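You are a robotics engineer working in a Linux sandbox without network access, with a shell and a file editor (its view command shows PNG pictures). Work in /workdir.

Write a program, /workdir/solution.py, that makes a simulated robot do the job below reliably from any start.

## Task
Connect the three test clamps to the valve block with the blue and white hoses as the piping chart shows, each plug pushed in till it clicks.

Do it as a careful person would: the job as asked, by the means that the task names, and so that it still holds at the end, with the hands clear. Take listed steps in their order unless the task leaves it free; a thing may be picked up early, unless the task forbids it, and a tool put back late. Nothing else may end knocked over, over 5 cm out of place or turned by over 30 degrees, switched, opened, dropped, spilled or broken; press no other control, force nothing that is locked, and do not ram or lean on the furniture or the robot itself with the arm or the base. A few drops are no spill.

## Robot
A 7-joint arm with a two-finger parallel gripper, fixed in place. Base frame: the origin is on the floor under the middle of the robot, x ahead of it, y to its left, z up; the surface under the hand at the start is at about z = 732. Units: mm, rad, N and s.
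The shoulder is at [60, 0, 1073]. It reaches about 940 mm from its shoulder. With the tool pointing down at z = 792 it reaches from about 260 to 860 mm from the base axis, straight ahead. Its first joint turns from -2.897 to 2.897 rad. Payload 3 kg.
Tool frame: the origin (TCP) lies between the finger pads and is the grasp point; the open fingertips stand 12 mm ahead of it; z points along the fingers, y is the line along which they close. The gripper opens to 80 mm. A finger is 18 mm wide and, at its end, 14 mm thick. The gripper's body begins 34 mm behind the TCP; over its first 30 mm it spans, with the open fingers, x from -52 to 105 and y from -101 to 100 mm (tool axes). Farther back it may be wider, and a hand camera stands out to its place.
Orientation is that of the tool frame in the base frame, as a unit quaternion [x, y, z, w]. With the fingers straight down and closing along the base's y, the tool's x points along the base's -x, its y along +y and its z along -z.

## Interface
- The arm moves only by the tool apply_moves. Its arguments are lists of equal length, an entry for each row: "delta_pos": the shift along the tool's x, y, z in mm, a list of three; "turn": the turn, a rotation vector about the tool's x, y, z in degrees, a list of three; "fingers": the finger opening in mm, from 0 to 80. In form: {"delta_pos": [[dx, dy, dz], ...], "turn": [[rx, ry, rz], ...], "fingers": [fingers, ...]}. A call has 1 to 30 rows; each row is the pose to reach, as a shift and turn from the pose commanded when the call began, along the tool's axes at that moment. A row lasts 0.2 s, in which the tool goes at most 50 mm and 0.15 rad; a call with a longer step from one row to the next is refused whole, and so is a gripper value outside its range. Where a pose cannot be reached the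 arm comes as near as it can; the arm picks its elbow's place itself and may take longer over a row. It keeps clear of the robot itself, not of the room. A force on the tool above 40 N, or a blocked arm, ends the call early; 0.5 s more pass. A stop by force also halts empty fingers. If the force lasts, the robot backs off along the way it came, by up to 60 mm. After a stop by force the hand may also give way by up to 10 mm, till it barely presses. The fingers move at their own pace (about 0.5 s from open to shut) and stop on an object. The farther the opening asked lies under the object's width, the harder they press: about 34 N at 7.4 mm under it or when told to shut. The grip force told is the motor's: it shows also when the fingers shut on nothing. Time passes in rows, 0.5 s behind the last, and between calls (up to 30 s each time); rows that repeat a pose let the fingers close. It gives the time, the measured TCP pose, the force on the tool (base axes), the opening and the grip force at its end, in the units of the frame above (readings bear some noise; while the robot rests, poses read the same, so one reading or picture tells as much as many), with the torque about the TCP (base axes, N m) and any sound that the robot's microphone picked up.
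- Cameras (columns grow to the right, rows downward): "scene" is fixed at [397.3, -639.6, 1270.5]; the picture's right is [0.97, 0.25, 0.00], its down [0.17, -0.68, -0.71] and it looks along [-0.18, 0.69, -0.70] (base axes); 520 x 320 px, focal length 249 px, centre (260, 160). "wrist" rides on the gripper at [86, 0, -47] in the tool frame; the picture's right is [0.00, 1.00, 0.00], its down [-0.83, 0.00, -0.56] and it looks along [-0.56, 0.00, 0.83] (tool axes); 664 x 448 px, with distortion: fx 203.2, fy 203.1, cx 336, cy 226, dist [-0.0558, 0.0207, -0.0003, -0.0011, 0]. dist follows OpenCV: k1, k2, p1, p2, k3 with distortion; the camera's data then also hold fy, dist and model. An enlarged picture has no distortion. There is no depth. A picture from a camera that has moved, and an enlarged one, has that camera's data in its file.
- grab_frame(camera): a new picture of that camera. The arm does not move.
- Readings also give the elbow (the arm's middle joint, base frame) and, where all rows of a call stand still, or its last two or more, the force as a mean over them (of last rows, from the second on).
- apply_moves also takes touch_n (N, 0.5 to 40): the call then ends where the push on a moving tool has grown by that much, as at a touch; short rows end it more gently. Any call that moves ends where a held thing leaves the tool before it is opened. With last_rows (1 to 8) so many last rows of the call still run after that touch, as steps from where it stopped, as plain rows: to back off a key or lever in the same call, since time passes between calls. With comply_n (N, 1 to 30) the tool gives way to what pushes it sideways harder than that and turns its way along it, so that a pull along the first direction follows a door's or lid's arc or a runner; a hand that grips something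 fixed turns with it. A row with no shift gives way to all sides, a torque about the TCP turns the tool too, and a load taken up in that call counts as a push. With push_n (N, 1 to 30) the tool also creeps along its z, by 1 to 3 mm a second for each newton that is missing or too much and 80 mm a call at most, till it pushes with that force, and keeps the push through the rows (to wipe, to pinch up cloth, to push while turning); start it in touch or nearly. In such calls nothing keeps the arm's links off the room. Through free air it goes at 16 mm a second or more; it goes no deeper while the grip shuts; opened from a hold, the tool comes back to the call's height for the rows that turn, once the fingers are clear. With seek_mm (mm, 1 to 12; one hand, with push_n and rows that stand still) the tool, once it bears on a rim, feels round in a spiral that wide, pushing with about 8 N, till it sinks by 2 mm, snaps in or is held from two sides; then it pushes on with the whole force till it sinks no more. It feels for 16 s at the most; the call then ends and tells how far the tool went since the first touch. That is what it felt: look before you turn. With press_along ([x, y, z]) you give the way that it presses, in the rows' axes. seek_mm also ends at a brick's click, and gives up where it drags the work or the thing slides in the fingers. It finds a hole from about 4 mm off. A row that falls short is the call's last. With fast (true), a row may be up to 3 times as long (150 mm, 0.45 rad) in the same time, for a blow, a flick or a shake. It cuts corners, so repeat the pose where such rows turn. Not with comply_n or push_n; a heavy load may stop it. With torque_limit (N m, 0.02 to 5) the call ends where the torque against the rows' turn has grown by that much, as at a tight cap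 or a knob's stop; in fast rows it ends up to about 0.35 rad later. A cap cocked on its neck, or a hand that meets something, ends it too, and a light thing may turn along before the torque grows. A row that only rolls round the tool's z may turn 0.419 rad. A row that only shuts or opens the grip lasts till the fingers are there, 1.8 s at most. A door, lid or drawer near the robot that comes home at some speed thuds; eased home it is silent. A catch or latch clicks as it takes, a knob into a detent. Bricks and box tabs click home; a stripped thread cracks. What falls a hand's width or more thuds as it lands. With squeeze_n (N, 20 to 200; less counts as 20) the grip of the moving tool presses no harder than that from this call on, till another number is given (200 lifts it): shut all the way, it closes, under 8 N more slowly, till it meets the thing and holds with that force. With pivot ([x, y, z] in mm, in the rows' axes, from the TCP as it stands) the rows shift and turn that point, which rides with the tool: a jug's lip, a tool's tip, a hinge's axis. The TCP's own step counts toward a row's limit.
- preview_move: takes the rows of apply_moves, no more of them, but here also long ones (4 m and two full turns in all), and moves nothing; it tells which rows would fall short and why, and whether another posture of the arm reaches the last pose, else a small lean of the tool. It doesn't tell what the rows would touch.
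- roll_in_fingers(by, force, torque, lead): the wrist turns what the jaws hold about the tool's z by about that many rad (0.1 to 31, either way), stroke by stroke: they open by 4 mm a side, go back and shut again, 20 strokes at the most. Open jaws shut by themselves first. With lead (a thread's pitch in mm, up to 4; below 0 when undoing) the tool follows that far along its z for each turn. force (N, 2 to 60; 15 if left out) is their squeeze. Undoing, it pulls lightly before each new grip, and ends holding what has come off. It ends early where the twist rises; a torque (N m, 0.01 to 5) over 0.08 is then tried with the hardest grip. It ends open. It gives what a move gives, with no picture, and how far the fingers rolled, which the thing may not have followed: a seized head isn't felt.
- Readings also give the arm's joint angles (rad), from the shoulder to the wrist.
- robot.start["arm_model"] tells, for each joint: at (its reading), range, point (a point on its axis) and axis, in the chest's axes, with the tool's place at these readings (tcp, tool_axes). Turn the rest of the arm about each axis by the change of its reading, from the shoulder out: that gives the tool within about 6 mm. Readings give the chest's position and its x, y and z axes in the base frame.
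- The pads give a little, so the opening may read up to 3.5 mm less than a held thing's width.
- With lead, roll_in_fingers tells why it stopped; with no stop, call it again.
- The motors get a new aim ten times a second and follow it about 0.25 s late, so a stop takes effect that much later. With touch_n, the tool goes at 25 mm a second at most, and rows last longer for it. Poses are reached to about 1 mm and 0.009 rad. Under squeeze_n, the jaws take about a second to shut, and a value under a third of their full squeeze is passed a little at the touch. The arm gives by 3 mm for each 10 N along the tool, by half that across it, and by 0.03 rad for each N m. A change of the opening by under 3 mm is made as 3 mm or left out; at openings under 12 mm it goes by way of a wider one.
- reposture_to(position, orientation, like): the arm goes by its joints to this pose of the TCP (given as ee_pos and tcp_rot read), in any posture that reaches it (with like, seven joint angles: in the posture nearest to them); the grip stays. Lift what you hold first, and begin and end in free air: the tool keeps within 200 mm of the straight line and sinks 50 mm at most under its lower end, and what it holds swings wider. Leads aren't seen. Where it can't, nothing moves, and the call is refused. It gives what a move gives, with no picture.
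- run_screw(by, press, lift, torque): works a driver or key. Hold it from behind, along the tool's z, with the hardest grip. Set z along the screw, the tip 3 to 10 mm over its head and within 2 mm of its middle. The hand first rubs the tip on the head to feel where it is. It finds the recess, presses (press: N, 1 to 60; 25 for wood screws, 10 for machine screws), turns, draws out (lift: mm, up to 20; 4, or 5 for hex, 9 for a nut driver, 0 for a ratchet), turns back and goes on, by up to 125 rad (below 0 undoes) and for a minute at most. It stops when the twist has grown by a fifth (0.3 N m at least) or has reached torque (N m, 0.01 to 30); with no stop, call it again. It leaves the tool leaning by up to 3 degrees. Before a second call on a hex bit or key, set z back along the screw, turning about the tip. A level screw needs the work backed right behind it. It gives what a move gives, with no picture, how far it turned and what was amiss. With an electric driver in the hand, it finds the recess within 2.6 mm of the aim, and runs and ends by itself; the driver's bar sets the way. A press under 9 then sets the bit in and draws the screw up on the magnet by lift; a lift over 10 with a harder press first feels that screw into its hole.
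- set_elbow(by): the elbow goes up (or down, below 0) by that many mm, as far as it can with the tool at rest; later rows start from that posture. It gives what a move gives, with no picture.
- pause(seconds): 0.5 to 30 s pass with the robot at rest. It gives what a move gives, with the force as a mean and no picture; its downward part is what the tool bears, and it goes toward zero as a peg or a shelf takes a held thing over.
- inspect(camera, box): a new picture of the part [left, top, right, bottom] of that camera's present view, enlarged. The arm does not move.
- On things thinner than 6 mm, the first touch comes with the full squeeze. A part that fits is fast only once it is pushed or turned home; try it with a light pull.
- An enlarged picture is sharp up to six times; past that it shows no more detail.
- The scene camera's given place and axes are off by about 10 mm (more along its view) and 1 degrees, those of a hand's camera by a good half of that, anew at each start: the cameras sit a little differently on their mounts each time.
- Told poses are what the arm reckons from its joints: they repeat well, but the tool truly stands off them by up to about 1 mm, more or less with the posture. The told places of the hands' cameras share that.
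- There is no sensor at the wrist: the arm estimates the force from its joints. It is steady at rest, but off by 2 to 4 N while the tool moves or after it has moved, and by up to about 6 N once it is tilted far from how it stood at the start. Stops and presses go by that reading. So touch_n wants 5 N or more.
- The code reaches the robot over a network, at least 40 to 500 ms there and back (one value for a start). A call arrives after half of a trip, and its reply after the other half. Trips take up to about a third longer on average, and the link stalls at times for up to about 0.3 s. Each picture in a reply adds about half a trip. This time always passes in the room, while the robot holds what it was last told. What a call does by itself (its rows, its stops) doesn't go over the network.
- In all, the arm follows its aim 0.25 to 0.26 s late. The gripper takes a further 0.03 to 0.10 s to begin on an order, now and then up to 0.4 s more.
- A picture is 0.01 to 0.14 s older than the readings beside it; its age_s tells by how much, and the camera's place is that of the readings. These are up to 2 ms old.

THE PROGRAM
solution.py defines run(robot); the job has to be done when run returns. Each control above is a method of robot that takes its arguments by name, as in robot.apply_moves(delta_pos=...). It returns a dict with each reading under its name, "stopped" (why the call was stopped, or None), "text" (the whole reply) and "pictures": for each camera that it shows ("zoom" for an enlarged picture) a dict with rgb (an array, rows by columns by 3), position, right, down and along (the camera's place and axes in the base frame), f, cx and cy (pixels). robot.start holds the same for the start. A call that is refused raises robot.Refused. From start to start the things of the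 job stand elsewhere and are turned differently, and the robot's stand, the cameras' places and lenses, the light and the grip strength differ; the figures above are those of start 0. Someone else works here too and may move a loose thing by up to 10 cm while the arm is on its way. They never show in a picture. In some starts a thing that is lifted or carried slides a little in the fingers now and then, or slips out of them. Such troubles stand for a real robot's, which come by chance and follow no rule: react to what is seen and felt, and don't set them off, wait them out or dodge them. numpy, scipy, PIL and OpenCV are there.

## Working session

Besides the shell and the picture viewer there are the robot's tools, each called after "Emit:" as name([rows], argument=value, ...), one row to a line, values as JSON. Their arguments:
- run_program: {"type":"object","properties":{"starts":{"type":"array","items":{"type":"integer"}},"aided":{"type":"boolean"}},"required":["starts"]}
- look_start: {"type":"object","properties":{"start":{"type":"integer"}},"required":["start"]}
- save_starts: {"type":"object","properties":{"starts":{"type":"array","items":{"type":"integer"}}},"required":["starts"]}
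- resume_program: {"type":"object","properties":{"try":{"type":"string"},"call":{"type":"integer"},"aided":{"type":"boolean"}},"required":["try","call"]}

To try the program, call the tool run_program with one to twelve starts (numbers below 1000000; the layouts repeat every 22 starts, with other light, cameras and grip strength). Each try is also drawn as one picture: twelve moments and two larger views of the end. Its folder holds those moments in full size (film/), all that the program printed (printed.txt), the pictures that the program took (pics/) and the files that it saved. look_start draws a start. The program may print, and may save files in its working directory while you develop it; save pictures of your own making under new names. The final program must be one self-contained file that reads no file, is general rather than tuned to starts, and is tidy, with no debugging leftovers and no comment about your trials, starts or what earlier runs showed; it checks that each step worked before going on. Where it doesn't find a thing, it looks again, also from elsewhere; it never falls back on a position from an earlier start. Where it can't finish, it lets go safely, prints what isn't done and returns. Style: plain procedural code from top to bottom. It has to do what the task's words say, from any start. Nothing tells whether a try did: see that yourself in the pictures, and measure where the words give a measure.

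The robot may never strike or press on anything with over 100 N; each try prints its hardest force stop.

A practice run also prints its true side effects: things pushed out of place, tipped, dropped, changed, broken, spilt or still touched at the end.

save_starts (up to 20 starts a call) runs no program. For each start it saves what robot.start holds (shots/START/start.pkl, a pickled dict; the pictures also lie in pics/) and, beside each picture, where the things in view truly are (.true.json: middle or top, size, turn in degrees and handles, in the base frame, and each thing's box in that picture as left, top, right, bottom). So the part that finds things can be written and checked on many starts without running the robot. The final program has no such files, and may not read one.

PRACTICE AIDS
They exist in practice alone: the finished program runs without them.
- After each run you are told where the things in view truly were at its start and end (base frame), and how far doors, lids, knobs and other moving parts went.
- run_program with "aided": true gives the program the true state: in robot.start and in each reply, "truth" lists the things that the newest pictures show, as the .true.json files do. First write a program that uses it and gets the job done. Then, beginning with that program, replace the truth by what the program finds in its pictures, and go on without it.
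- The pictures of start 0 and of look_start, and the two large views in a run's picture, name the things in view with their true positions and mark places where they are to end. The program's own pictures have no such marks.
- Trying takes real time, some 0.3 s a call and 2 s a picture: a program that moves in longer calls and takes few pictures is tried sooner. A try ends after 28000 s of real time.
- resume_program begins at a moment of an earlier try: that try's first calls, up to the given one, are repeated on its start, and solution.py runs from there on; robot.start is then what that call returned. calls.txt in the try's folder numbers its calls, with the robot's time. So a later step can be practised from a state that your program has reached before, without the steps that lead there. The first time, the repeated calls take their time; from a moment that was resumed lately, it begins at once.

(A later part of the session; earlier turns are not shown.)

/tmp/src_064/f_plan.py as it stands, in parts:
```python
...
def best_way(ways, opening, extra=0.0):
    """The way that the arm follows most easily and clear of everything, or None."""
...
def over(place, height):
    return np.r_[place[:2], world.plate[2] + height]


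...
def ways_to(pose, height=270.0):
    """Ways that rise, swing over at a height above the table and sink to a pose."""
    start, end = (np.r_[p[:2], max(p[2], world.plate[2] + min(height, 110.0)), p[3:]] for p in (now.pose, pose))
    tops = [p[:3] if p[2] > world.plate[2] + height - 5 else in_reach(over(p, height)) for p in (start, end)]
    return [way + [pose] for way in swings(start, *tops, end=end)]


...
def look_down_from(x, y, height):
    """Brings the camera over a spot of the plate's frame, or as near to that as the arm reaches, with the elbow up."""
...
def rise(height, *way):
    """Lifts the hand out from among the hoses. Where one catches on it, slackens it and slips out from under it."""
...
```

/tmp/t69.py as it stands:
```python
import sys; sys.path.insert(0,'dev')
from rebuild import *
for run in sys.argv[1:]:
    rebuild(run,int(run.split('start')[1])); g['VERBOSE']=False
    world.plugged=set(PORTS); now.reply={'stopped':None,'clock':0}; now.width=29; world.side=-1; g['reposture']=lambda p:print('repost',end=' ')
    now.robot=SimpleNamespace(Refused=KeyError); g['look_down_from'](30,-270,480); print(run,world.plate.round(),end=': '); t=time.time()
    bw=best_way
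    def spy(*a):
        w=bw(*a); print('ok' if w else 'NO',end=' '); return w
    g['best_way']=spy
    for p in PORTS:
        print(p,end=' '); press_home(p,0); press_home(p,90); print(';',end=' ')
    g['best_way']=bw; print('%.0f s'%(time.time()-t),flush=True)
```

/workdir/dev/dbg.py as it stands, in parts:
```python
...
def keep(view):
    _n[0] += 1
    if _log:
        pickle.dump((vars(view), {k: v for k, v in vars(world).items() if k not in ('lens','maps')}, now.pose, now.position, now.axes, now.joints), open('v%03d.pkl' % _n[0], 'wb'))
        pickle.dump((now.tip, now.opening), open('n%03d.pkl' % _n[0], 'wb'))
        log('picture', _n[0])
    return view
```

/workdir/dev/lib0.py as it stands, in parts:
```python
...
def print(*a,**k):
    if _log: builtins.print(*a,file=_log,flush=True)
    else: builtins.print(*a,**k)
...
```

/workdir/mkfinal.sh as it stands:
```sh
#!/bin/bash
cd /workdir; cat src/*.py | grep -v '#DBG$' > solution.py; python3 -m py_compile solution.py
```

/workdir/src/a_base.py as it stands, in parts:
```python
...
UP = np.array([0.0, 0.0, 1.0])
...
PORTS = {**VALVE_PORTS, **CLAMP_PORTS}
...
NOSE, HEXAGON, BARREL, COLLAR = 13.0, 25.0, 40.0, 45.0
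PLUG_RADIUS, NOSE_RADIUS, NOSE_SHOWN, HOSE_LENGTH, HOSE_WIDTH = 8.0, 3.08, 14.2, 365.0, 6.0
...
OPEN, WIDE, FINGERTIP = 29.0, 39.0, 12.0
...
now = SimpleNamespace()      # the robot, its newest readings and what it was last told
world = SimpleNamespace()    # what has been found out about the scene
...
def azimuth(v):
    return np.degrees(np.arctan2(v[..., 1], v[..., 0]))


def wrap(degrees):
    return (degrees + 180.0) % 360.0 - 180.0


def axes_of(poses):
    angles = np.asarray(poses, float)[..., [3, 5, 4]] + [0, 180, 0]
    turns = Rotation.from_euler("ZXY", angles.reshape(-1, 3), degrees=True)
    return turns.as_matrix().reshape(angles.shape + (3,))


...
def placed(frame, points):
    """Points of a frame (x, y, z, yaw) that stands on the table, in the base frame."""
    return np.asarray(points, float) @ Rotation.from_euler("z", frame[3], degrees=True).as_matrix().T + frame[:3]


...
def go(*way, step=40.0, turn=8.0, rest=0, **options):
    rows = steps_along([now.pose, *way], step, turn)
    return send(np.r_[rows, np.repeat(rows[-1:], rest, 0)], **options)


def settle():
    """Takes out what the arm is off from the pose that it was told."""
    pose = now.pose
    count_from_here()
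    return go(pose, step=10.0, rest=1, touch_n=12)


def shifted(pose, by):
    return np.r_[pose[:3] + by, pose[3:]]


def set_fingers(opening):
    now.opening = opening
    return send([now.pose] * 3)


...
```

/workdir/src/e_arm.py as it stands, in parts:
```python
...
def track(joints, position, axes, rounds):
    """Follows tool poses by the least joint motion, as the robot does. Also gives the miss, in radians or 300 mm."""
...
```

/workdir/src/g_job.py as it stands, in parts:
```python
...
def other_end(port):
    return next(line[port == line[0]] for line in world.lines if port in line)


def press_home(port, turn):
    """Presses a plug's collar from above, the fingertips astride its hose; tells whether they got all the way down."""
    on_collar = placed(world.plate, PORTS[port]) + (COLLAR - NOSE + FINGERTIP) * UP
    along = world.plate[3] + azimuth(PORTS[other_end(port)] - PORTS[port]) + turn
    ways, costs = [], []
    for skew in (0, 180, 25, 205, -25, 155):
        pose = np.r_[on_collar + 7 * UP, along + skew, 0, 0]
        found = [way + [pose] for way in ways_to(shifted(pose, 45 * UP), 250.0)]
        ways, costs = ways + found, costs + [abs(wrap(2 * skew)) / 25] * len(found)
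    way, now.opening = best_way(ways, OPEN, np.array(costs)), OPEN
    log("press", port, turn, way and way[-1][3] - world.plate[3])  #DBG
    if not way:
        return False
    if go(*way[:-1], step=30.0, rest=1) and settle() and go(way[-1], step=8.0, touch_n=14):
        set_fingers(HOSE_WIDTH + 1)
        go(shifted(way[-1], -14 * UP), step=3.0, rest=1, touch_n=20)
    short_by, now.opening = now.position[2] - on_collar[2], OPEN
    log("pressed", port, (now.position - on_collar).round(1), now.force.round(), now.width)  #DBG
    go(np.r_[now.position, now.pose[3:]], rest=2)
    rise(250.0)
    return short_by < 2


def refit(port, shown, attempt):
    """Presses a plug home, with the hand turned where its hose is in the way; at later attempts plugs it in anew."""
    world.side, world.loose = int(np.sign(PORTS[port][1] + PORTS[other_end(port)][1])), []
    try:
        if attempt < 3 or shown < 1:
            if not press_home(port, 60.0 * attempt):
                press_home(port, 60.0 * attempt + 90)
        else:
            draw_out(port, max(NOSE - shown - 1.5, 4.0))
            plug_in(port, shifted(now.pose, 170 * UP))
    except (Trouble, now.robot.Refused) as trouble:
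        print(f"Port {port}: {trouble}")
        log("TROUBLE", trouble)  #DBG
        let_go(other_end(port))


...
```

```bash
cd /workdir; python3 - <<'E'
s=open('src/g_job.py').read()
a=s.index("def press_home(port, turn):"); b=s.index("def refit(")
s=s[:a]+'''def press_home(port, turn):
    """Presses a plug's collar from above, the fingertips astride its hose; tells whether they got all the way down."""
    on_collar = placed(world.plate, PORTS[port]) + (COLLAR - NOSE + FINGERTIP) * UP
    along = world.plate[3] + azimuth(PORTS[other_end(port)] - PORTS[port]) + turn
    ways, costs = [], []
    for skew in (0, 180, 25, 205, -25, 155):
        pose = np.r_[on_collar + 7 * UP, along + skew, 0, 0]
        found = [way + [pose, np.r_[over(pose, 250.0), pose[3:]]] for way in ways_to(shifted(pose, 45 * UP), 250.0)]
        ways, costs = ways + found, costs + [abs(wrap(2 * skew)) / 25] * len(found)
    way, now.opening = best_way(ways, OPEN, np.array(costs)), OPEN
    log("press", port, turn, way and way[-1][3] - world.plate[3])  #DBG
    if not way:
        look_down_from(0, 0, 400)    # this rights the arm's posture
        return False
    if go(*way[:-2], step=30.0, rest=1) and settle() and go(way[-2], step=8.0, touch_n=14):
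        set_fingers(HOSE_WIDTH + 1)
        go(shifted(way[-2], -14 * UP), step=3.0, rest=1, touch_n=20)
    short_by, now.opening = now.position[2] - on_collar[2], OPEN
    log("pressed", port, (now.position - on_collar).round(1), now.force.round(), now.width)  #DBG
    go(np.r_[now.position, now.pose[3:]], rest=2)
    rise(250.0)
    return short_by < 2


'''+s[b:]
open('src/g_job.py','w').write(s)
E
sed -i "s/g\['reposture'\]=lambda p:print('repost',end=' ')/g['reposture']=fake_reposture/" /tmp/t69.py
cat >> dev/fake.py <<'E'
def fake_reposture(pose):
    upright=np.r_[np.radians(azimuth(pose)),0.3,0,1.5,0,1.5,np.radians(wrap(azimuth(pose)+180-pose[3]))]
    now.joints=track(upright[None],pose[:3],axes_of(pose),12)[0][0]; now.pose=np.array(pose); now.position=now.pose[:3].copy(); now.axes=axes_of(now.pose); print('repost',end=' ')
E
(timeout 300 python3 /tmp/t69.py 064_start1769 064_start1760 064_start1762 064_start1763 059_start1558 059_start1546 & timeout 300 python3 /tmp/t69.py 059_start1556 064_start1765 059_start1557 059_start1559 059_start1560 059_start1541; wait) 2>&1; awk 'length>120' src/*.py | grep -v DBG; sed -n '/^def run/,$p' src/g_job.py; grep -n "grip_in_port\|push_home(" src/*.py
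```

```text
064_start1769 [405. 150. 721.   0.]: 1A ok ok ; 1B ok ok ; 2A ok ok ; 2B ok ok ; 3A ok ok ; 3B ok ok ; X OUT ok ok ; X IN ok ok ; Y OUT ok ok ; Y IN ok ok ; Z OUT ok ok ; Z IN ok ok ; 9 s
059_start1556 [357. 357. 721.  45.]: 1A ok ok ; 1B ok ok ; 2A ok ok ; 2B ok ok ; 3A ok ok ; 3B ok ok ; X OUT ok ok ; X IN ok ok ; Y OUT ok ok ; Y IN ok ok ; Z OUT ok ok ; Z IN ok ok ; 9 s
064_start1765 [405. 100. 721.   0.]: 1A ok ok ; 1B ok ok ; 2A ok ok ; 2B ok ok ; 3A ok ok ; 3B ok ok ; X OUT ok ok ; X IN ok ok ; Y OUT ok ok ; Y IN ok ok ; Z OUT ok ok ; Z IN ok ok ; 9 s
064_start1760 [554.   1. 721.  -0.]: 1A ok ok ; 1B ok ok ; 2A ok ok ; 2B ok ok ; 3A ok ok ; 3B ok ok ; X OUT ok ok ; X IN ok ok ; Y OUT ok ok ; Y IN ok ok ; Z OUT ok ok ; Z IN ok ok ; 10 s
repost 064_start1762 [286. 428. 720.  45.]: 1A ok ok ; 1B ok ok ; 2A ok ok ; 2B ok ok ; 3A ok ok ; 3B ok ok ; X OUT ok ok ; X IN ok ok ; Y OUT ok ok ; Y IN ok ok ; Z OUT ok ok ; Z IN ok ok ; 9 s
059_start1557 [455.   0. 721.   0.]: 1A ok ok ; 1B ok ok ; 2A ok ok ; 2B ok ok ; 3A ok ok ; 3B ok ok ; X OUT ok ok ; X IN ok ok ; Y OUT ok ok ; Y IN ok ok ; Z OUT ok ok ; Z IN ok ok ; 10 s
064_start1763 [428. 356. 721.  45.]: 1A ok ok ; 1B ok ok ; 2A ok ok ; 2B ok ok ; 3A ok ok ; 3B ok ok ; X OUT ok ok ; X IN ok ok ; Y OUT ok ok ; Y IN ok ok ; Z OUT ok ok ; Z IN ok ok ; 9 s
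059_start1559 [455. 100. 721.   0.]: 1A ok ok ; 1B ok ok ; 2A ok ok ; 2B ok ok ; 3A ok ok ; 3B ok ok ; X OUT ok ok ; X IN ok ok ; Y OUT ok ok ; Y IN ok ok ; Z OUT ok ok ; Z IN ok ok ; 9 s
repost 059_start1558 [356. 429. 722.  45.]: 1A ok ok ; 1B ok ok ; 2A ok ok ; 2B ok ok ; 3A ok ok ; 3B ok ok ; X OUT ok ok ; X IN ok ok ; Y OUT ok ok ; Y IN ok ok ; Z OUT ok ok ; Z IN ok ok ; 8 s
059_start1560 [357. 428. 721.  45.]: 1A ok ok ; 1B ok ok ; 2A ok ok ; 2B ok ok ; 3A ok ok ; 3B ok ok ; X OUT ok ok ; X IN ok ok ; Y OUT ok ok ; Y IN ok ok ; Z OUT ok ok ; Z IN ok ok ; 8 s
repost 059_start1546 [456.  50. 721.   0.]: 1A ok ok ; 1B ok ok ; 2A ok ok ; 2B ok ok ; 3A ok ok ; 3B ok ok ; X OUT ok ok ; X IN ok ok ; Y OUT ok ok ; Y IN ok ok ; Z OUT ok ok ; Z IN ok ok ; 6 s
059_start1541 [605.  50. 721.  -0.]: 1A ok ok ; 1B ok ok ; 2A ok ok ; 2B ok ok ; 3A ok ok ; 3B ok ok ; X OUT ok ok ; X IN ok ok ; Y OUT ok ok ; Y IN ok ok ; Z OUT ok ok ; Z IN ok ok ; 6 s
def run(robot):
    begin(robot)
    try:
        find_plate()
        world.lines = read_chart()
    except (Trouble, robot.Refused) as trouble:
        print("No hose is connected:", trouble)
        return
    refitted = []
    for _ in range(60):
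        try:
            if now.popped:
                check_ports()
            if next_line():
                fit_next_plug(*next_line())
                continue
            if not refitted:    # a tug at a hose lifts its plugs a little, so all are pressed once more
                for port in [port for port in PORTS if port in world.plugged and other_end(port) in world.plugged]:
                    refitted.append(port)
                    refit(port, 0.0, 0)
            raised = raised_plugs()
            check_ports()
            port = min(raised, key=refitted.count, default=None)
            if next_line():
                continue
            if port is None or refitted.count(port) > 4:
                return report(*(f"the plug in {name} is not home" for name in raised))
            refit(port, raised[port], refitted.count(port))
            refitted.append(port)
        except (Trouble, robot.Refused) as trouble:
            print(trouble)
            log("TROUBLE2", trouble)  #DBG
            now.tip = None
            open_fingers()
    go(np.r_[over(now.pose, 300.0), now.pose[3:]], step=10.0, touch_n=15)
    report("the last look at the ports is missing")
src/g_job.py:308:def grip_in_port(port, depth):
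src/g_job.py:334:    grip_in_port(port, depth)
src/g_job.py:566:def push_home(port, yaw, free):
src/g_job.py:618:            push_home(port, yaw, free)
```

```bash
cd /workdir; ./mkfinal.sh; python3 -m pyflakes solution.py 2>/dev/null; grep -c "log(\|DBG\|keep(" solution.py; awk 'length>120' solution.py; diff /tmp/solution_064.py solution.py; cp solution.py /tmp/solution_069.py; rm -rf /tmp/src_069; cp -r src /tmp/src_069
```

```text
7
35c35
< PLUG_RADIUS, NOSE_RADIUS, HOSE_LENGTH, NOSE_SHOWN = 8.0, 3.08, 365.0, 14.2
---
> PLUG_RADIUS, NOSE_RADIUS, NOSE_SHOWN, HOSE_LENGTH, HOSE_WIDTH = 8.0, 3.08, 14.2, 365.0, 6.0
39c39
< OPEN, WIDE = 29.0, 39.0
---
> OPEN, WIDE, FINGERTIP = 29.0, 39.0, 12.0
355,357c355,357
<     around = NOSE_RADIUS * heading(azimuth(view.told_place - top) + np.linspace(-40, 40, 10))
<     halves = sample(view, top + np.arange(-1, 12, 0.2)[:, None, None] * UP + around).reshape(-1, 2, 5, 3).mean(2)
<     red, green, blue = np.moveaxis(np.log(ndimage.uniform_filter1d(halves, 3, axis=0) + 8), -1, 0)
---
>     around = NOSE_RADIUS * heading(azimuth(view.told_place - top) + np.linspace(-50, 50, 10))
>     rows = sample(view, top + np.arange(-3, 12, 0.2)[:, None, None] * UP + around).mean(1)
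>     red, green, blue = np.log(ndimage.uniform_filter1d(rows, 3, axis=0) + 4).T
359,360c359,360
<     brass = (red - blue > world.table_warmth + 0.25) & (red - green > world.table_redness + 0.075)
<     return 0.2 * np.count_nonzero(brass.all(1))
---
>     brass = (red - blue > world.table_warmth + 0.2) & (red - green > world.table_redness + 0.06)
>     return 0.2 * np.count_nonzero(brass)
625a626,629
> def shoulder_to_wrist(poses):
>     return poses[..., :3] - 207 * axes_of(poses)[..., 2] - world.arm.points[1]
> 
> 
627,628c631,636
<     """How far the wrist is from the shoulder."""
<     return np.linalg.norm(poses[..., :3] - 207 * axes_of(poses)[..., 2] - world.arm.points[1], axis=-1)
---
>     return np.linalg.norm(shoulder_to_wrist(poses), axis=-1)
> 
> 
> def cramp(poses):
>     """From 0 to 1: how far the elbow runs out of bend when the hand rises from a pose."""
>     return ramp(np.linalg.norm(shoulder_to_wrist(poses)[..., :2], axis=-1), 335, 285)
1092c1100
<     costs += 3 * ramp(np.linalg.norm(spots[:, :2], axis=1), 760, 880)
---
>     costs += 3 * ramp(np.linalg.norm(spots[:, :2], axis=1), 760, 880) + 2 * cramp(poses)
1107,1108c1115,1117
<     """The pose that pinches something from above, with the fingers pointing outwards where the arm is stretched."""
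<     lean = 25 * ramp(stretch(np.r_[place, yaw, 0, 0]), 750, 800) * np.cos(np.radians(yaw - azimuth(place)))
---
>     """The pose that pinches something from above; the fingers lean outwards far from the robot and inwards near it."""
>     upright = np.r_[place, yaw, 0, 0]
>     lean = 25 * (ramp(stretch(upright), 750, 800) - cramp(upright)) * np.cos(np.radians(yaw - azimuth(place)))
1215c1224,1225
<     if not go(np.r_[in_reach(over(now.pose, 400.0)), now.pose[3:]], step=10.0, touch_n=15):
---
>     way = way_up(400.0) or [np.r_[in_reach(over(now.pose, 400.0)), now.pose[3:]]]
>     if not go(*way, step=10.0, touch_n=15):
1333c1343
<         rooms = hand_room([grip_pose(plug) for plug in plugs], OPEN)
---
>         grips = np.array([grip_pose(plug) for plug in plugs])
1336c1346
<         crowded = np.mean(ramp(np.array(gaps), 55, 15) + 3 * ramp(rooms, 25, 0))
---
>         crowded = np.mean(ramp(np.array(gaps), 55, 15) + 3 * ramp(hand_room(grips, OPEN), 25, 0) + cramp(grips))
1540c1550
<     return {port: length for port, length in shown.items() if length > 0.3 and port in world.plugged}
---
>     return {port: length for port, length in shown.items() if length > 0 and port in world.plugged}
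1543,1547c1553,1581
< def refit(port, shown, anew):
<     """Pushes in a plug that stands in its port without being home, or draws it out and plugs it in anew."""
<     line = next(line[:2] for line in world.lines if port in line)
<     world.side, world.loose = int(np.sign(PORTS[line[0]][1] + PORTS[line[1]][1])), []
<     depth = max(NOSE - shown - 1.5, 4.0)
---
> def other_end(port):
>     return next(line[port == line[0]] for line in world.lines if port in line)
> 
> 
> def press_home(port, turn):
>     """Presses a plug's collar from above, the fingertips astride its hose; tells whether they got all the way down."""
>     on_collar = placed(world.plate, PORTS[port]) + (COLLAR - NOSE + FINGERTIP) * UP
>     along = world.plate[3] + azimuth(PORTS[other_end(port)] - PORTS[port]) + turn
>     ways, costs = [], []
>     for skew in (0, 180, 25, 205, -25, 155):
>         pose = np.r_[on_collar + 7 * UP, along + skew, 0, 0]
>         found = [way + [pose, np.r_[over(pose, 250.0), pose[3:]]] for way in ways_to(shifted(pose, 45 * UP), 250.0)]
>         ways, costs = ways + found, costs + [abs(wrap(2 * skew)) / 25] * len(found)
>     way, now.opening = best_way(ways, OPEN, np.array(costs)), OPEN
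>     if not way:
>         look_down_from(0, 0, 400)    # this rights the arm's posture
>         return False
>     if go(*way[:-2], step=30.0, rest=1) and settle() and go(way[-2], step=8.0, touch_n=14):
>         set_fingers(HOSE_WIDTH + 1)
>         go(shifted(way[-2], -14 * UP), step=3.0, rest=1, touch_n=20)
>     short_by, now.opening = now.position[2] - on_collar[2], OPEN
>     go(np.r_[now.position, now.pose[3:]], rest=2)
>     rise(250.0)
>     return short_by < 2
> 
> 
> def refit(port, shown, attempt):
>     """Presses a plug home, with the hand turned where its hose is in the way; at later attempts plugs it in anew."""
>     world.side, world.loose = int(np.sign(PORTS[port][1] + PORTS[other_end(port)][1])), []
1549,1551c1583,1585
<         if anew:
<             draw_out(port, depth)
<             plug_in(port, shifted(now.pose, 170 * UP))
---
>         if attempt < 3 or shown < 1:
>             if not press_home(port, 60.0 * attempt):
>                 press_home(port, 60.0 * attempt + 90)
1553,1557c1587,1588
<             grip_in_port(port, depth)
<             expect_plug(0.0)
<             push_home(port, now.pose[3], now.force)
<             go(np.r_[now.position, now.pose[3:]])
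<             back_off(75.0)
---
>             draw_out(port, max(NOSE - shown - 1.5, 4.0))
>             plug_in(port, shifted(now.pose, 170 * UP))
1559,1560c1590,1591
<         print(f"{line[0]} to {line[1]}: {trouble}; trying again")
<         let_go(line[port == line[0]])
---
>         print(f"Port {port}: {trouble}")
>         let_go(other_end(port))
1594a1626,1629
>             if not refitted:    # a tug at a hose lifts its plugs a little, so all are pressed once more
>                 for port in [port for port in PORTS if port in world.plugged and other_end(port) in world.plugged]:
>                     refitted.append(port)
>                     refit(port, 0.0, 0)
1600c1635
<             if port is None or refitted.count(port) > 2:
---
>             if port is None or refitted.count(port) > 4:
1601a1637
>             refit(port, raised[port], refitted.count(port))
1603d1638
<             refit(port, raised[port], refitted.count(port) > 1 and raised[port] > 1)
```

```bash
cd /workdir; grep -n "log(\|DBG\|keep(" solution.py | grep -v "np.log("; python3 - <<'E'
import builtins,dis,types
g={}; exec(open('solution.py').read(),g)
def names(c):
    for i in dis.get_instructions(c):
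        if i.opname=='LOAD_GLOBAL': yield i.argval
    for k in c.co_consts:
        if isinstance(k,types.CodeType): yield from names(k)
used=set(n for f in g.values() if isinstance(f,types.FunctionType) and f.__globals__ is g for n in names(f.__code__))
print('undefined',[n for n in used if n not in g and not hasattr(builtins,n)])
print('unused',[n for n,f in g.items() if isinstance(f,types.FunctionType) and n not in used])
E
```

```text
undefined []
unused ['run']
```

Emit:
run_program(starts=[1989,1985,1981,1986,1988,1991,1995,1996,1997,1998,1999,2000])

```text
start 1989: the program ran to its end; ended at 1765 s after 631 calls; force stops 1, the hardest at 40 N; side effects: none; picture: runs/069_start1989/film.png
truly, at the start (base frame, mm): blue test hose middle [424.0, 402.0, 724.0]; blue hose plug middle [537.0, 396.0, 728.0], turned 166.0 degrees; blue hose plug middle [527.0, 356.0, 728.0], turned 166.0 degrees; blue test hose middle [515.0, 527.0, 724.0]; blue hose plug middle [626.0, 528.0, 728.0], turned 175.0 degrees; blue hose plug middle [623.0, 487.0, 728.0], turned 175.0 degrees; blue test hose middle [317.0, -175.0, 724.0]; blue hose plug middle [429.0, -157.0, 728.0], turned 178.0 degrees; blue hose plug middle [428.0, -199.0, 728.0], turned 178.0 degrees; white test hose middle [412.0, 493.0, 724.0]; white hose plug middle [525.0, 485.0, 728.0], turned 165.0 degrees; white hose plug middle [514.0, 444.0, 728.0], turned 165.0 degrees; white test hose middle [373.0, -86.0, 724.0]; white hose plug middle [484.0, -67.0, 728.0], turned 179.0 degrees; white hose plug middle [484.0, -109.0, 728.0], turned 179.0 degrees; white test hose middle [444.0, -299.0, 724.0]
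truly, at the end (base frame, mm): blue test hose middle [444.0, 270.0, 808.0]; blue hose plug middle [338.0, 292.0, 794.0], turned -133.0 degrees; blue hose plug middle [472.0, 174.0, 783.0], turned -61.0 degrees; blue test hose middle [433.0, 168.0, 804.0]; blue hose plug middle [472.0, 274.0, 783.0], turned -119.0 degrees; blue hose plug middle [338.0, 174.0, 794.0], turned -67.0 degrees; blue test hose middle [390.0, 131.0, 833.0]; blue hose plug middle [338.0, 56.0, 794.0], turned 106.0 degrees; blue hose plug middle [472.0, 74.0, 783.0], turned -137.0 degrees; white test hose middle [430.0, 161.0, 829.0]; white hose plug middle [472.0, 226.0, 783.0], turned -112.0 degrees; white hose plug middle [338.0, 126.0, 794.0], turned -83.0 degrees; white test hose middle [407.0, 68.0, 829.0]; white hose plug middle [338.0, 8.0, 794.0], turned -14.0 degrees; white hose plug middle [472.0, 26.0, 783.0], turned -103.0 degrees; white test hose middle [400.0, 187.0, 805.0]
2A to X OUT: the plug did not click into port X OUT; trying again
3A to Z OUT: the fingers did not close on a hose; trying again
All six hoses are connected.

start 1985: the program ran to its end; ended at 1513 s after 576 calls; force stops 3, the hardest at 40 N; side effects: none; picture: runs/069_start1985/film.png
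truly, at the start (base frame, mm): blue test hose middle [523.0, 298.0, 724.0]; blue hose plug middle [577.0, 259.0, 728.0], turned -161.0 degrees; blue hose plug middle [587.0, 218.0, 728.0], turned -168.0 degrees; blue test hose middle [362.0, 516.0, 724.0]; blue hose plug middle [468.0, 557.0, 728.0], turned -170.0 degrees; blue hose plug middle [475.0, 515.0, 728.0], turned -171.0 degrees; blue test hose middle [344.0, -205.0, 724.0]; blue hose plug middle [457.0, -208.0, 728.0], turned 168.0 degrees; blue hose plug middle [449.0, -249.0, 728.0], turned 168.0 degrees; white test hose middle [471.0, 469.0, 724.0]; white hose plug middle [587.0, 451.0, 728.0], turned 142.0 degrees; white hose plug middle [561.0, 418.0, 728.0], turned 141.0 degrees; white test hose middle [474.0, -103.0, 724.0]; white hose plug middle [583.0, -76.0, 728.0], turned 152.0 degrees; white hose plug middle [562.0, -112.0, 728.0], turned 148.0 degrees; white test hose middle [326.0, -391.0, 724.0]
truly, at the end (base frame, mm): blue test hose middle [430.0, 220.0, 819.0]; blue hose plug middle [338.0, 242.0, 794.0], turned -110.0 degrees; blue hose plug middle [472.0, 124.0, 783.0], turned 75.0 degrees; blue test hose middle [362.0, 220.0, 807.0]; blue hose plug middle [472.0, 224.0, 783.0], turned -35.0 degrees; blue hose plug middle [338.0, 124.0, 794.0], turned -23.0 degrees; blue test hose middle [419.0, 72.0, 807.0]; blue hose plug middle [472.0, 24.0, 783.0], turned -72.0 degrees; blue hose plug middle [338.0, 6.0, 794.0], turned -104.0 degrees; white test hose middle [412.0, 109.0, 800.0]; white hose plug middle [472.0, 176.0, 783.0], turned -63.0 degrees; white hose plug middle [338.0, 76.0, 794.0], turned 126.0 degrees; white test hose middle [408.0, 22.0, 838.0]; white hose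 plug middle [338.0, -42.0, 794.0], turned 104.0 degrees; white hose plug middle [472.0, -24.0, 783.0], turned -105.0 degrees; white test hose middle [433.0, 176.0, 843.0]
2A to X OUT: the hand is caught in a hose; trying again
the hand is caught in a hose
3A to Z OUT: the fingers did not close on a hose; trying again
All six hoses are connected.

start 1981: the program ran to its end; ended at 1353 s after 535 calls; force stops 0; side effects: none; picture: runs/069_start1981/film.png
truly, at the start (base frame, mm): blue test hose middle [533.0, 273.0, 724.0]; blue hose plug middle [629.0, 323.0, 728.0], turned -152.0 degrees; blue hose plug middle [649.0, 286.0, 728.0], turned -153.0 degrees; blue test hose middle [666.0, 507.0, 724.0]; blue hose plug middle [779.0, 498.0, 728.0], turned 165.0 degrees; blue hose plug middle [768.0, 458.0, 728.0], turned 165.0 degrees; blue test hose middle [686.0, -237.0, 724.0]; blue hose plug middle [797.0, -261.0, 728.0], turned 157.0 degrees; blue hose plug middle [780.0, -300.0, 728.0], turned 157.0 degrees; white test hose middle [692.0, 374.0, 724.0]; white hose plug middle [805.0, 364.0, 728.0], turned 164.0 degrees; white hose plug middle [793.0, 323.0, 728.0], turned 164.0 degrees; white test hose middle [600.0, -161.0, 724.0]; white hose plug middle [717.0, -153.0, 728.0], turned 158.0 degrees; white hose plug middle [701.0, -192.0, 728.0], turned 156.0 degrees; white test hose middle [618.0, -323.0, 724.0]
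truly, at the end (base frame, mm): blue test hose middle [586.0, 180.0, 788.0]; blue hose plug middle [672.0, 174.0, 782.0], turned -44.0 degrees; blue hose plug middle [538.0, 74.0, 794.0], turned -104.0 degrees; blue test hose middle [605.0, 135.0, 819.0]; blue hose plug middle [672.0, 74.0, 783.0], turned -114.0 degrees; blue hose plug middle [538.0, 192.0, 794.0], turned -110.0 degrees; blue test hose middle [617.0, 11.0, 871.0]; blue hose plug middle [672.0, -26.0, 782.0], turned -90.0 degrees; blue hose plug middle [538.0, -44.0, 794.0], turned -157.0 degrees; white test hose middle [562.0, 123.0, 815.0]; white hose plug middle [672.0, 126.0, 783.0], turned -49.0 degrees; white hose plug middle [538.0, 26.0, 794.0], turned -71.0 degrees; white test hose middle [594.0, -22.0, 838.0]; white hose plug middle [672.0, -74.0, 783.0], turned -25.0 degrees; white hose plug middle [538.0, -92.0, 793.0], turned -168.0 degrees; white test hose middle [615.0, 97.0, 813.0]
1A to Y OUT: the plug was taken badly; trying again
3B to Z IN: the plug was taken badly; trying again
All six hoses are connected.

start 1986: the program ran to its end; ended at 1537 s after 548 calls; force stops 0; side effects: none; picture: runs/069_start1986/film.png
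truly, at the start (base frame, mm): blue test hose middle [334.0, 274.0, 724.0]; blue hose plug middle [440.0, 313.0, 728.0], turned -170.0 degrees; blue hose plug middle [447.0, 272.0, 728.0], turned -170.0 degrees; blue test hose middle [514.0, 439.0, 724.0]; blue hose plug middle [621.0, 477.0, 728.0], turned -171.0 degrees; blue hose plug middle [628.0, 436.0, 728.0], turned -171.0 degrees; blue test hose middle [472.0, -237.0, 726.0]; blue hose plug middle [584.0, -246.0, 728.0], turned 163.0 degrees; blue hose plug middle [574.0, -287.0, 728.0], turned 166.0 degrees; white test hose middle [545.0, 361.0, 724.0]; white hose plug middle [659.0, 355.0, 728.0], turned 166.0 degrees; white hose plug middle [649.0, 314.0, 728.0], turned 166.0 degrees; white test hose middle [450.0, -174.0, 729.0]; white hose plug middle [562.0, -153.0, 728.0], turned 162.0 degrees; white hose plug middle [542.0, -190.0, 728.0], turned 147.0 degrees; white test hose middle [445.0, -412.0, 724.0]
truly, at the end (base frame, mm): blue test hose middle [492.0, 154.0, 826.0]; blue hose plug middle [388.0, 192.0, 794.0], turned -110.0 degrees; blue hose plug middle [522.0, 74.0, 783.0], turned -110.0 degrees; blue test hose middle [415.0, 170.0, 800.0]; blue hose plug middle [388.0, 74.0, 794.0], turned -10.0 degrees; blue hose plug middle [522.0, 174.0, 783.0], turned -52.0 degrees; blue test hose middle [452.0, 35.0, 827.0]; blue hose plug middle [522.0, -26.0, 783.0], turned -17.0 degrees; blue hose plug middle [388.0, -44.0, 794.0], turned -77.0 degrees; white test hose middle [477.0, 68.0, 816.0]; white hose plug middle [522.0, 126.0, 783.0], turned -112.0 degrees; white hose plug middle [388.0, 25.0, 794.0], turned -38.0 degrees; white test hose middle [428.0, -125.0, 830.0]; white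 hose plug middle [522.0, -74.0, 783.0], turned -35.0 degrees; white hose plug middle [388.0, -92.0, 794.0], turned -155.0 degrees; white test hose middle [452.0, 86.0, 807.0]
2A to X OUT: the plug was held up or lost on its way; trying again
All six hoses are connected.

start 1988: the program ran to its end; ended at 1749 s after 714 calls; force stops 1, the hardest at 42 N; side effects: none; picture: runs/069_start1988/film.png
truly, at the start (base frame, mm): blue test hose middle [584.0, 231.0, 724.0]; blue hose plug middle [696.0, 247.0, 728.0], turned 177.0 degrees; blue hose plug middle [694.0, 205.0, 728.0], turned 177.0 degrees; blue test hose middle [626.0, 410.0, 724.0]; blue hose plug middle [734.0, 442.0, 728.0], turned -174.0 degrees; blue hose plug middle [739.0, 401.0, 728.0], turned -174.0 degrees; blue test hose middle [611.0, -312.0, 726.0]; blue hose plug middle [720.0, -288.0, 728.0], turned 2.0 degrees; blue hose plug middle [725.0, -329.0, 728.0], turned -179.0 degrees; white test hose middle [564.0, 318.0, 724.0]; white hose plug middle [676.0, 345.0, 728.0], turned -175.0 degrees; white hose plug middle [674.0, 308.0, 728.0], turned -177.0 degrees; white test hose middle [622.0, -259.0, 726.0]; white hose plug middle [721.0, -202.0, 728.0], turned -161.0 degrees; white hose plug middle [734.0, -242.0, 728.0], turned -157.0 degrees; white test hose middle [713.0, -456.0, 724.0]
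truly, at the end (base frame, mm): blue test hose middle [642.0, 125.0, 825.0]; blue hose plug middle [538.0, 142.0, 794.0], turned -116.0 degrees; blue hose plug middle [672.0, 24.0, 783.0], turned -114.0 degrees; blue test hose middle [577.0, 128.0, 794.0]; blue hose plug middle [672.0, 124.0, 783.0], turned -112.0 degrees; blue hose plug middle [538.0, 24.0, 794.0], turned -102.0 degrees; blue test hose middle [619.0, -67.0, 891.0]; blue hose plug middle [672.0, -76.0, 783.0], turned -52.0 degrees; blue hose plug middle [538.0, -94.0, 794.0], turned -171.0 degrees; white test hose middle [567.0, 78.0, 826.0]; white hose plug middle [538.0, -24.0, 794.0], turned 10.0 degrees; white hose plug middle [672.0, 76.0, 783.0], turned 122.0 degrees; white test hose middle [619.0, -116.0, 891.0]; white hose plug middle [672.0, -124.0, 783.0], turned -89.0 degrees; white hose plug middle [538.0, -142.0, 794.0], turned 179.0 degrees; white test hose middle [654.0, 76.0, 832.0]
2B to X IN: the plug did not click into port X IN; trying again
2B to X IN: the plug is not where it was seen; trying again
2B to X IN: the plug is not where it was seen; trying again
3A to Z OUT: the plug was taken badly; trying again
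Port 1B: the hand is caught in a hose
the hand is caught in a hose
the hand was held up on its way
All six hoses are connected.

start 1991: the program ran to its end; ended at 1376 s after 504 calls; force stops 2, the hardest at 40 N; side effects: none; picture: runs/069_start1991/film.png
truly, at the start (base frame, mm): blue test hose middle [286.0, 565.0, 729.0]; blue hose plug middle [338.0, 640.0, 728.0], turned -21.0 degrees; blue hose plug middle [389.0, 537.0, 728.0], turned -80.0 degrees; blue test hose middle [21.0, 599.0, 724.0]; blue hose plug middle [35.0, 711.0, 728.0], turned -108.0 degrees; blue hose plug middle [75.0, 699.0, 728.0], turned -108.0 degrees; blue test hose middle [664.0, 232.0, 724.0]; blue hose plug middle [672.0, 346.0, 728.0], turned -105.0 degrees; blue hose plug middle [713.0, 335.0, 728.0], turned -105.0 degrees; white test hose middle [144.0, 607.0, 724.0]; white hose plug middle [240.0, 667.0, 728.0], turned -159.0 degrees; white hose plug middle [255.0, 628.0, 728.0], turned -159.0 degrees; white test hose middle [481.0, 127.0, 724.0]; white hose plug middle [534.0, 227.0, 728.0], turned -129.0 degrees; white hose plug middle [567.0, 200.0, 728.0], turned -129.0 degrees; white test hose middle [628.0, -50.0, 724.0]
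truly, at the end (base frame, mm): blue test hose middle [304.0, 436.0, 808.0]; blue hose plug middle [388.0, 421.0, 783.0], turned 109.0 degrees; blue hose plug middle [209.0, 410.0, 794.0], turned -69.0 degrees; blue test hose middle [245.0, 416.0, 795.0]; blue hose plug middle [293.0, 326.0, 794.0], turned -6.0 degrees; blue hose plug middle [317.0, 492.0, 783.0], turned -13.0 degrees; blue test hose middle [404.0, 329.0, 849.0]; blue hose plug middle [458.0, 351.0, 783.0], turned -16.0 degrees; blue hose plug middle [376.0, 243.0, 794.0], turned -112.0 degrees; white test hose middle [377.0, 378.0, 817.0]; white hose plug middle [351.0, 458.0, 783.0], turned -68.0 degrees; white hose plug middle [327.0, 293.0, 794.0], turned -25.0 degrees; white test hose middle [419.0, 307.0, 860.0]; white hose plug middle [492.0, 317.0, 782.0], turned 15.0 degrees; white hose plug middle [410.0, 210.0, 794.0], turned -121.0 degrees; white test hose middle [331.0, 391.0, 814.0]
2A to X OUT: the plug is not where it was seen; trying again
All six hoses are connected.

start 1995: the program ran to its end; ended at 1939 s after 716 calls; force stops 0; side effects: none; picture: runs/069_start1995/film.png
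truly, at the start (base frame, mm): blue test hose middle [491.0, 209.0, 724.0]; blue hose plug middle [586.0, 234.0, 728.0], turned -136.0 degrees; blue hose plug middle [606.0, 197.0, 728.0], turned -156.0 degrees; blue test hose middle [490.0, 443.0, 724.0]; blue hose plug middle [602.0, 425.0, 728.0], turned 160.0 degrees; blue hose plug middle [588.0, 385.0, 728.0], turned 160.0 degrees; blue test hose middle [480.0, -284.0, 724.0]; blue hose plug middle [593.0, -278.0, 728.0], turned 172.0 degrees; blue hose plug middle [588.0, -320.0, 728.0], turned 172.0 degrees; white test hose middle [569.0, 258.0, 724.0]; white hose plug middle [662.0, 282.0, 728.0], turned -148.0 degrees; white hose plug middle [684.0, 246.0, 728.0], turned -148.0 degrees; white test hose middle [385.0, -292.0, 727.0]; white hose plug middle [484.0, -238.0, 728.0], turned 18.0 degrees; white hose plug middle [497.0, -278.0, 728.0], turned 17.0 degrees; white test hose middle [541.0, -450.0, 724.0]
truly, at the end (base frame, mm): blue test hose middle [492.0, 127.0, 807.0]; blue hose plug middle [388.0, 142.0, 794.0], turned -127.0 degrees; blue hose plug middle [522.0, 24.0, 783.0], turned -70.0 degrees; blue test hose middle [425.0, 123.0, 789.0]; blue hose plug middle [388.0, 24.0, 794.0], turned -43.0 degrees; blue hose plug middle [522.0, 124.0, 783.0], turned -103.0 degrees; blue test hose middle [449.0, -17.0, 827.0]; blue hose plug middle [522.0, -76.0, 783.0], turned -33.0 degrees; blue hose plug middle [388.0, -94.0, 793.0], turned -122.0 degrees; white test hose middle [497.0, -14.0, 809.0]; white hose plug middle [388.0, -24.0, 794.0], turned 119.0 degrees; white hose plug middle [522.0, 76.0, 783.0], turned 133.0 degrees; white test hose middle [459.0, -90.0, 882.0]; white hose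 plug middle [522.0, -123.0, 783.0], turned -36.0 degrees; white hose plug middle [388.0, -142.0, 794.0], turned -135.0 degrees; white test hose middle [453.0, 39.0, 823.0]
1B to Y IN: the plug was taken badly; trying again
2A to X OUT: the plug was taken badly; trying again
2A to X OUT: the plug was taken badly; trying again
All six hoses are connected.

start 1996: the program ran to its end; ended at 1599 s after 598 calls; force stops 0; side effects: none; picture: runs/069_start1996/film.png
truly, at the start (base frame, mm): blue test hose middle [246.0, 554.0, 724.0]; blue hose plug middle [323.0, 619.0, 728.0], turned -131.0 degrees; blue hose plug middle [355.0, 591.0, 728.0], turned -134.0 degrees; blue test hose middle [148.0, 782.0, 724.0]; blue hose plug middle [256.0, 817.0, 728.0], turned -173.0 degrees; blue hose plug middle [261.0, 775.0, 728.0], turned -173.0 degrees; blue test hose middle [482.0, 76.0, 724.0]; blue hose plug middle [572.0, 146.0, 728.0], turned -150.0 degrees; blue hose plug middle [591.0, 108.0, 728.0], turned -155.0 degrees; white test hose middle [241.0, 651.0, 724.0]; white hose plug middle [303.0, 746.0, 728.0], turned -133.0 degrees; white hose plug middle [333.0, 717.0, 728.0], turned -133.0 degrees; white test hose middle [505.0, 166.0, 724.0]; white hose plug middle [578.0, 252.0, 728.0], turned -140.0 degrees; white hose plug middle [606.0, 220.0, 728.0], turned -140.0 degrees; white test hose middle [637.0, 77.0, 724.0]
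truly, at the end (base frame, mm): blue test hose middle [299.0, 469.0, 796.0]; blue hose plug middle [210.0, 410.0, 794.0], turned -83.0 degrees; blue hose plug middle [387.0, 421.0, 783.0], turned -58.0 degrees; blue test hose middle [265.0, 393.0, 810.0]; blue hose plug middle [293.0, 327.0, 794.0], turned 37.0 degrees; blue hose plug middle [317.0, 492.0, 783.0], turned -15.0 degrees; blue test hose middle [388.0, 336.0, 870.0]; blue hose plug middle [458.0, 351.0, 783.0], turned -3.0 degrees; blue hose plug middle [376.0, 243.0, 794.0], turned -110.0 degrees; white test hose middle [290.0, 395.0, 829.0]; white hose plug middle [327.0, 293.0, 794.0], turned -23.0 degrees; white hose plug middle [351.0, 458.0, 783.0], turned -74.0 degrees; white test hose middle [427.0, 296.0, 882.0]; white hose plug middle [492.0, 317.0, 783.0], turned 13.0 degrees; white hose plug middle [410.0, 209.0, 794.0], turned -104.0 degrees; white test hose middle [332.0, 402.0, 874.0]
2A to X OUT: the plug did not click into port X OUT; trying again
All six hoses are connected.

start 1997: the program ran to its end; ended at 2037 s after 796 calls; force stops 7, the hardest at 58 N; side effects: none; picture: runs/069_start1997/film.png
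truly, at the start (base frame, mm): blue test hose middle [449.0, 257.0, 724.0]; blue hose plug middle [557.0, 239.0, 728.0], turned 162.0 degrees; blue hose plug middle [550.0, 199.0, 728.0], turned 159.0 degrees; blue test hose middle [453.0, 388.0, 724.0]; blue hose plug middle [529.0, 475.0, 728.0], turned -142.0 degrees; blue hose plug middle [553.0, 441.0, 728.0], turned -144.0 degrees; blue test hose middle [572.0, -314.0, 724.0]; blue hose plug middle [671.0, -259.0, 728.0], turned -161.0 degrees; blue hose plug middle [684.0, -299.0, 728.0], turned -161.0 degrees; white test hose middle [454.0, 269.0, 729.0]; white hose plug middle [538.0, 334.0, 728.0], turned -74.0 degrees; white hose plug middle [576.0, 287.0, 728.0], turned 14.0 degrees; white test hose middle [427.0, -221.0, 724.0]; white hose plug middle [540.0, -200.0, 728.0], turned 176.0 degrees; white hose plug middle [537.0, -241.0, 728.0], turned 176.0 degrees; white test hose middle [493.0, -455.0, 724.0]
truly, at the end (base frame, mm): blue test hose middle [486.0, 105.0, 820.0]; blue hose plug middle [522.0, 24.0, 783.0], turned 48.0 degrees; blue hose plug middle [388.0, 142.0, 793.0], turned -167.0 degrees; blue test hose middle [474.0, 23.0, 792.0]; blue hose plug middle [388.0, 24.0, 794.0], turned -61.0 degrees; blue hose plug middle [522.0, 124.0, 783.0], turned -89.0 degrees; blue test hose middle [449.0, -29.0, 802.0]; blue hose plug middle [522.0, -76.0, 783.0], turned -84.0 degrees; blue hose plug middle [388.0, -94.0, 794.0], turned -127.0 degrees; white test hose middle [400.0, 74.0, 813.0]; white hose plug middle [513.0, 57.0, 778.0], turned -90.0 degrees; white hose plug middle [388.0, -25.0, 794.0], turned -125.0 degrees; white test hose middle [412.0, 120.0, 809.0]; white hose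 plug middle [430.0, 4.0, 742.0], turned -167.0 degrees; white hose plug middle [326.0, 84.0, 782.0], turned -130.0 degrees; white test hose middle [478.0, 66.0, 832.0]
1A to Y OUT: the plug was taken badly; trying again
2A to X OUT: the plug does not sit well in the fingers; trying again
2A to X OUT: the plug was held up or lost on its way; trying again
2A to X OUT: the plug was held up or lost on its way; trying again
2A to X OUT: the plug was taken badly; trying again
2B to X IN: the plug slipped out over port 2B; trying again
2B to X IN: the hose from port X IN could not be lifted out; trying again
2B to X IN: the plug was held up or lost over port 2B; trying again
2B to X IN: the hose from port X IN could not be lifted out; trying again
2B to X IN: no white hose was found that can be taken; trying again
2B to X IN: no white hose was found that can be taken; trying again
2B to X IN: no white hose was found that can be taken; trying again
2B to X IN: no white hose was found that can be taken; trying again
Not done: 1B to Y IN is not connected; 2B to X IN is not connected; 3B to Z IN is not connected

start 1998: the program ran to its end; ended at 1595 s after 634 calls; force stops 0; side effects: none; picture: runs/069_start1998/film.png
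truly, at the start (base frame, mm): blue test hose middle [201.0, 593.0, 724.0]; blue hose plug middle [266.0, 687.0, 728.0], turned -135.0 degrees; blue hose plug middle [295.0, 657.0, 728.0], turned -135.0 degrees; blue test hose middle [-87.0, 690.0, 724.0]; blue hose plug middle [-12.0, 776.0, 728.0], turned -142.0 degrees; blue hose plug middle [14.0, 742.0, 728.0], turned -142.0 degrees; blue test hose middle [601.0, 276.0, 724.0]; blue hose plug middle [624.0, 390.0, 728.0], turned -131.0 degrees; blue hose plug middle [655.0, 361.0, 728.0], turned -134.0 degrees; white test hose middle [88.0, 652.0, 724.0]; white hose plug middle [175.0, 725.0, 728.0], turned -151.0 degrees; white hose plug middle [196.0, 689.0, 728.0], turned -151.0 degrees; white test hose middle [512.0, 214.0, 724.0]; white hose plug middle [550.0, 322.0, 728.0], turned -120.0 degrees; white hose plug middle [586.0, 301.0, 728.0], turned -123.0 degrees; white test hose middle [690.0, 233.0, 724.0]
truly, at the end (base frame, mm): blue test hose middle [298.0, 514.0, 867.0]; blue hose plug middle [209.0, 481.0, 793.0], turned -72.0 degrees; blue hose plug middle [387.0, 492.0, 783.0], turned -130.0 degrees; blue test hose middle [246.0, 495.0, 802.0]; blue hose plug middle [317.0, 563.0, 783.0], turned -127.0 degrees; blue hose plug middle [293.0, 397.0, 794.0], turned -93.0 degrees; blue test hose middle [367.0, 400.0, 845.0]; blue hose plug middle [458.0, 421.0, 783.0], turned -28.0 degrees; blue hose plug middle [376.0, 314.0, 794.0], turned -114.0 degrees; white test hose middle [290.0, 479.0, 810.0]; white hose plug middle [351.0, 529.0, 783.0], turned -62.0 degrees; white hose plug middle [327.0, 364.0, 794.0], turned -145.0 degrees; white test hose middle [438.0, 361.0, 887.0]; white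 hose plug middle [492.0, 388.0, 783.0], turned 15.0 degrees; white hose plug middle [410.0, 280.0, 794.0], turned -120.0 degrees; white test hose middle [331.0, 462.0, 817.0]
1B to Y IN: the plug does not sit well in the fingers; trying again
1A to Y OUT: the fingers did not close on a hose; trying again
All six hoses are connected.

start 1999: the program ran to its end; ended at 1571 s after 587 calls; force stops 2, the hardest at 40 N; side effects: none; picture: runs/069_start1999/film.png
truly, at the start (base frame, mm): blue test hose middle [527.0, 388.0, 727.0]; blue hose plug middle [639.0, 378.0, 728.0], turned 161.0 degrees; blue hose plug middle [626.0, 338.0, 728.0], turned 164.0 degrees; blue test hose middle [546.0, 507.0, 724.0]; blue hose plug middle [659.0, 517.0, 728.0], turned 174.0 degrees; blue hose plug middle [655.0, 475.0, 728.0], turned 174.0 degrees; blue test hose middle [537.0, -219.0, 724.0]; blue hose plug middle [635.0, -160.0, 728.0], turned -160.0 degrees; blue hose plug middle [649.0, -200.0, 728.0], turned -160.0 degrees; white test hose middle [398.0, 374.0, 724.0]; white hose plug middle [485.0, 447.0, 728.0], turned -151.0 degrees; white hose plug middle [505.0, 410.0, 728.0], turned -150.0 degrees; white test hose middle [349.0, -154.0, 724.0]; white hose plug middle [453.0, -108.0, 728.0], turned -167.0 degrees; white hose plug middle [463.0, -149.0, 728.0], turned -167.0 degrees; white test hose middle [593.0, -317.0, 724.0]
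truly, at the end (base frame, mm): blue test hose middle [479.0, 214.0, 827.0]; blue hose plug middle [388.0, 242.0, 794.0], turned -114.0 degrees; blue hose plug middle [522.0, 124.0, 783.0], turned -122.0 degrees; blue test hose middle [418.0, 223.0, 791.0]; blue hose plug middle [388.0, 124.0, 794.0], turned -23.0 degrees; blue hose plug middle [522.0, 224.0, 783.0], turned -109.0 degrees; blue test hose middle [449.0, 63.0, 838.0]; blue hose plug middle [522.0, 24.0, 783.0], turned -102.0 degrees; blue hose plug middle [388.0, 6.0, 794.0], turned 59.0 degrees; white test hose middle [431.0, 181.0, 811.0]; white hose plug middle [522.0, 176.0, 783.0], turned -170.0 degrees; white hose plug middle [388.0, 76.0, 794.0], turned -121.0 degrees; white test hose middle [463.0, 18.0, 836.0]; white hose plug middle [388.0, -42.0, 794.0], turned -30.0 degrees; white hose plug middle [522.0, -24.0, 783.0], turned -144.0 degrees; white test hose middle [495.0, 189.0, 820.0]
2A to X OUT: the plug was taken badly; trying again
3A to Z OUT: the plug was taken badly; trying again
3A to Z OUT: the plug was taken badly; trying again
All six hoses are connected.

start 2000: the program ran to its end; ended at 1223 s after 489 calls; force stops 0; side effects: none; picture: runs/069_start2000/film.png
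truly, at the start (base frame, mm): blue test hose middle [256.0, 667.0, 730.0]; blue hose plug middle [324.0, 730.0, 728.0], turned -115.0 degrees; blue hose plug middle [361.0, 711.0, 728.0], turned -113.0 degrees; blue test hose middle [51.0, 698.0, 724.0]; blue hose plug middle [81.0, 808.0, 728.0], turned -115.0 degrees; blue hose plug middle [118.0, 790.0, 728.0], turned -115.0 degrees; blue test hose middle [561.0, 242.0, 726.0]; blue hose plug middle [660.0, 294.0, 728.0], turned -169.0 degrees; blue hose plug middle [675.0, 256.0, 728.0], turned -166.0 degrees; white test hose middle [195.0, 604.0, 724.0]; white hose plug middle [266.0, 693.0, 728.0], turned -141.0 degrees; white hose plug middle [293.0, 661.0, 728.0], turned -98.0 degrees; white test hose middle [474.0, 239.0, 725.0]; white hose plug middle [538.0, 334.0, 728.0], turned -135.0 degrees; white hose plug middle [566.0, 304.0, 728.0], turned 45.0 degrees; white test hose middle [612.0, 145.0, 724.0]
truly, at the end (base frame, mm): blue test hose middle [301.0, 540.0, 802.0]; blue hose plug middle [210.0, 480.0, 794.0], turned -53.0 degrees; blue hose plug middle [388.0, 492.0, 783.0], turned -75.0 degrees; blue test hose middle [336.0, 484.0, 831.0]; blue hose plug middle [317.0, 563.0, 783.0], turned -15.0 degrees; blue hose plug middle [293.0, 397.0, 794.0], turned -148.0 degrees; blue test hose middle [377.0, 412.0, 849.0]; blue hose plug middle [458.0, 421.0, 783.0], turned -17.0 degrees; blue hose plug middle [376.0, 314.0, 794.0], turned -111.0 degrees; white test hose middle [328.0, 477.0, 836.0]; white hose plug middle [243.0, 447.0, 794.0], turned 100.0 degrees; white hose plug middle [421.0, 458.0, 783.0], turned 169.0 degrees; white test hose middle [437.0, 367.0, 884.0]; white hose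 plug middle [492.0, 387.0, 783.0], turned 15.0 degrees; white hose plug middle [410.0, 280.0, 794.0], turned -125.0 degrees; white test hose middle [360.0, 451.0, 836.0]
1B to Y IN: the fingers did not close on a hose; trying again
1B to Y IN: the fingers did not close on a hose; trying again
All six hoses are connected.
```

Emit:
save_starts(starts=[1989,1985,1981,1986,1988,1991,1995,1996,1997,1998,1999,2000])

```text
shots/1989: start.pkl, pics/000_scene.true.json, pics/000_wrist.true.json
shots/1985: start.pkl, pics/000_scene.true.json, pics/000_wrist.true.json
shots/1981: start.pkl, pics/000_scene.true.json, pics/000_wrist.true.json
shots/1986: start.pkl, pics/000_scene.true.json, pics/000_wrist.true.json
shots/1988: start.pkl, pics/000_scene.true.json, pics/000_wrist.true.json
shots/1991: start.pkl, pics/000_scene.true.json, pics/000_wrist.true.json
shots/1995: start.pkl, pics/000_scene.true.json, pics/000_wrist.true.json
shots/1996: start.pkl, pics/000_scene.true.json, pics/000_wrist.true.json
shots/1997: start.pkl, pics/000_scene.true.json, pics/000_wrist.true.json
shots/1998: start.pkl, pics/000_scene.true.json, pics/000_wrist.true.json
shots/1999: start.pkl, pics/000_scene.true.json, pics/000_wrist.true.json
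shots/2000: start.pkl, pics/000_scene.true.json, pics/000_wrist.true.json
```

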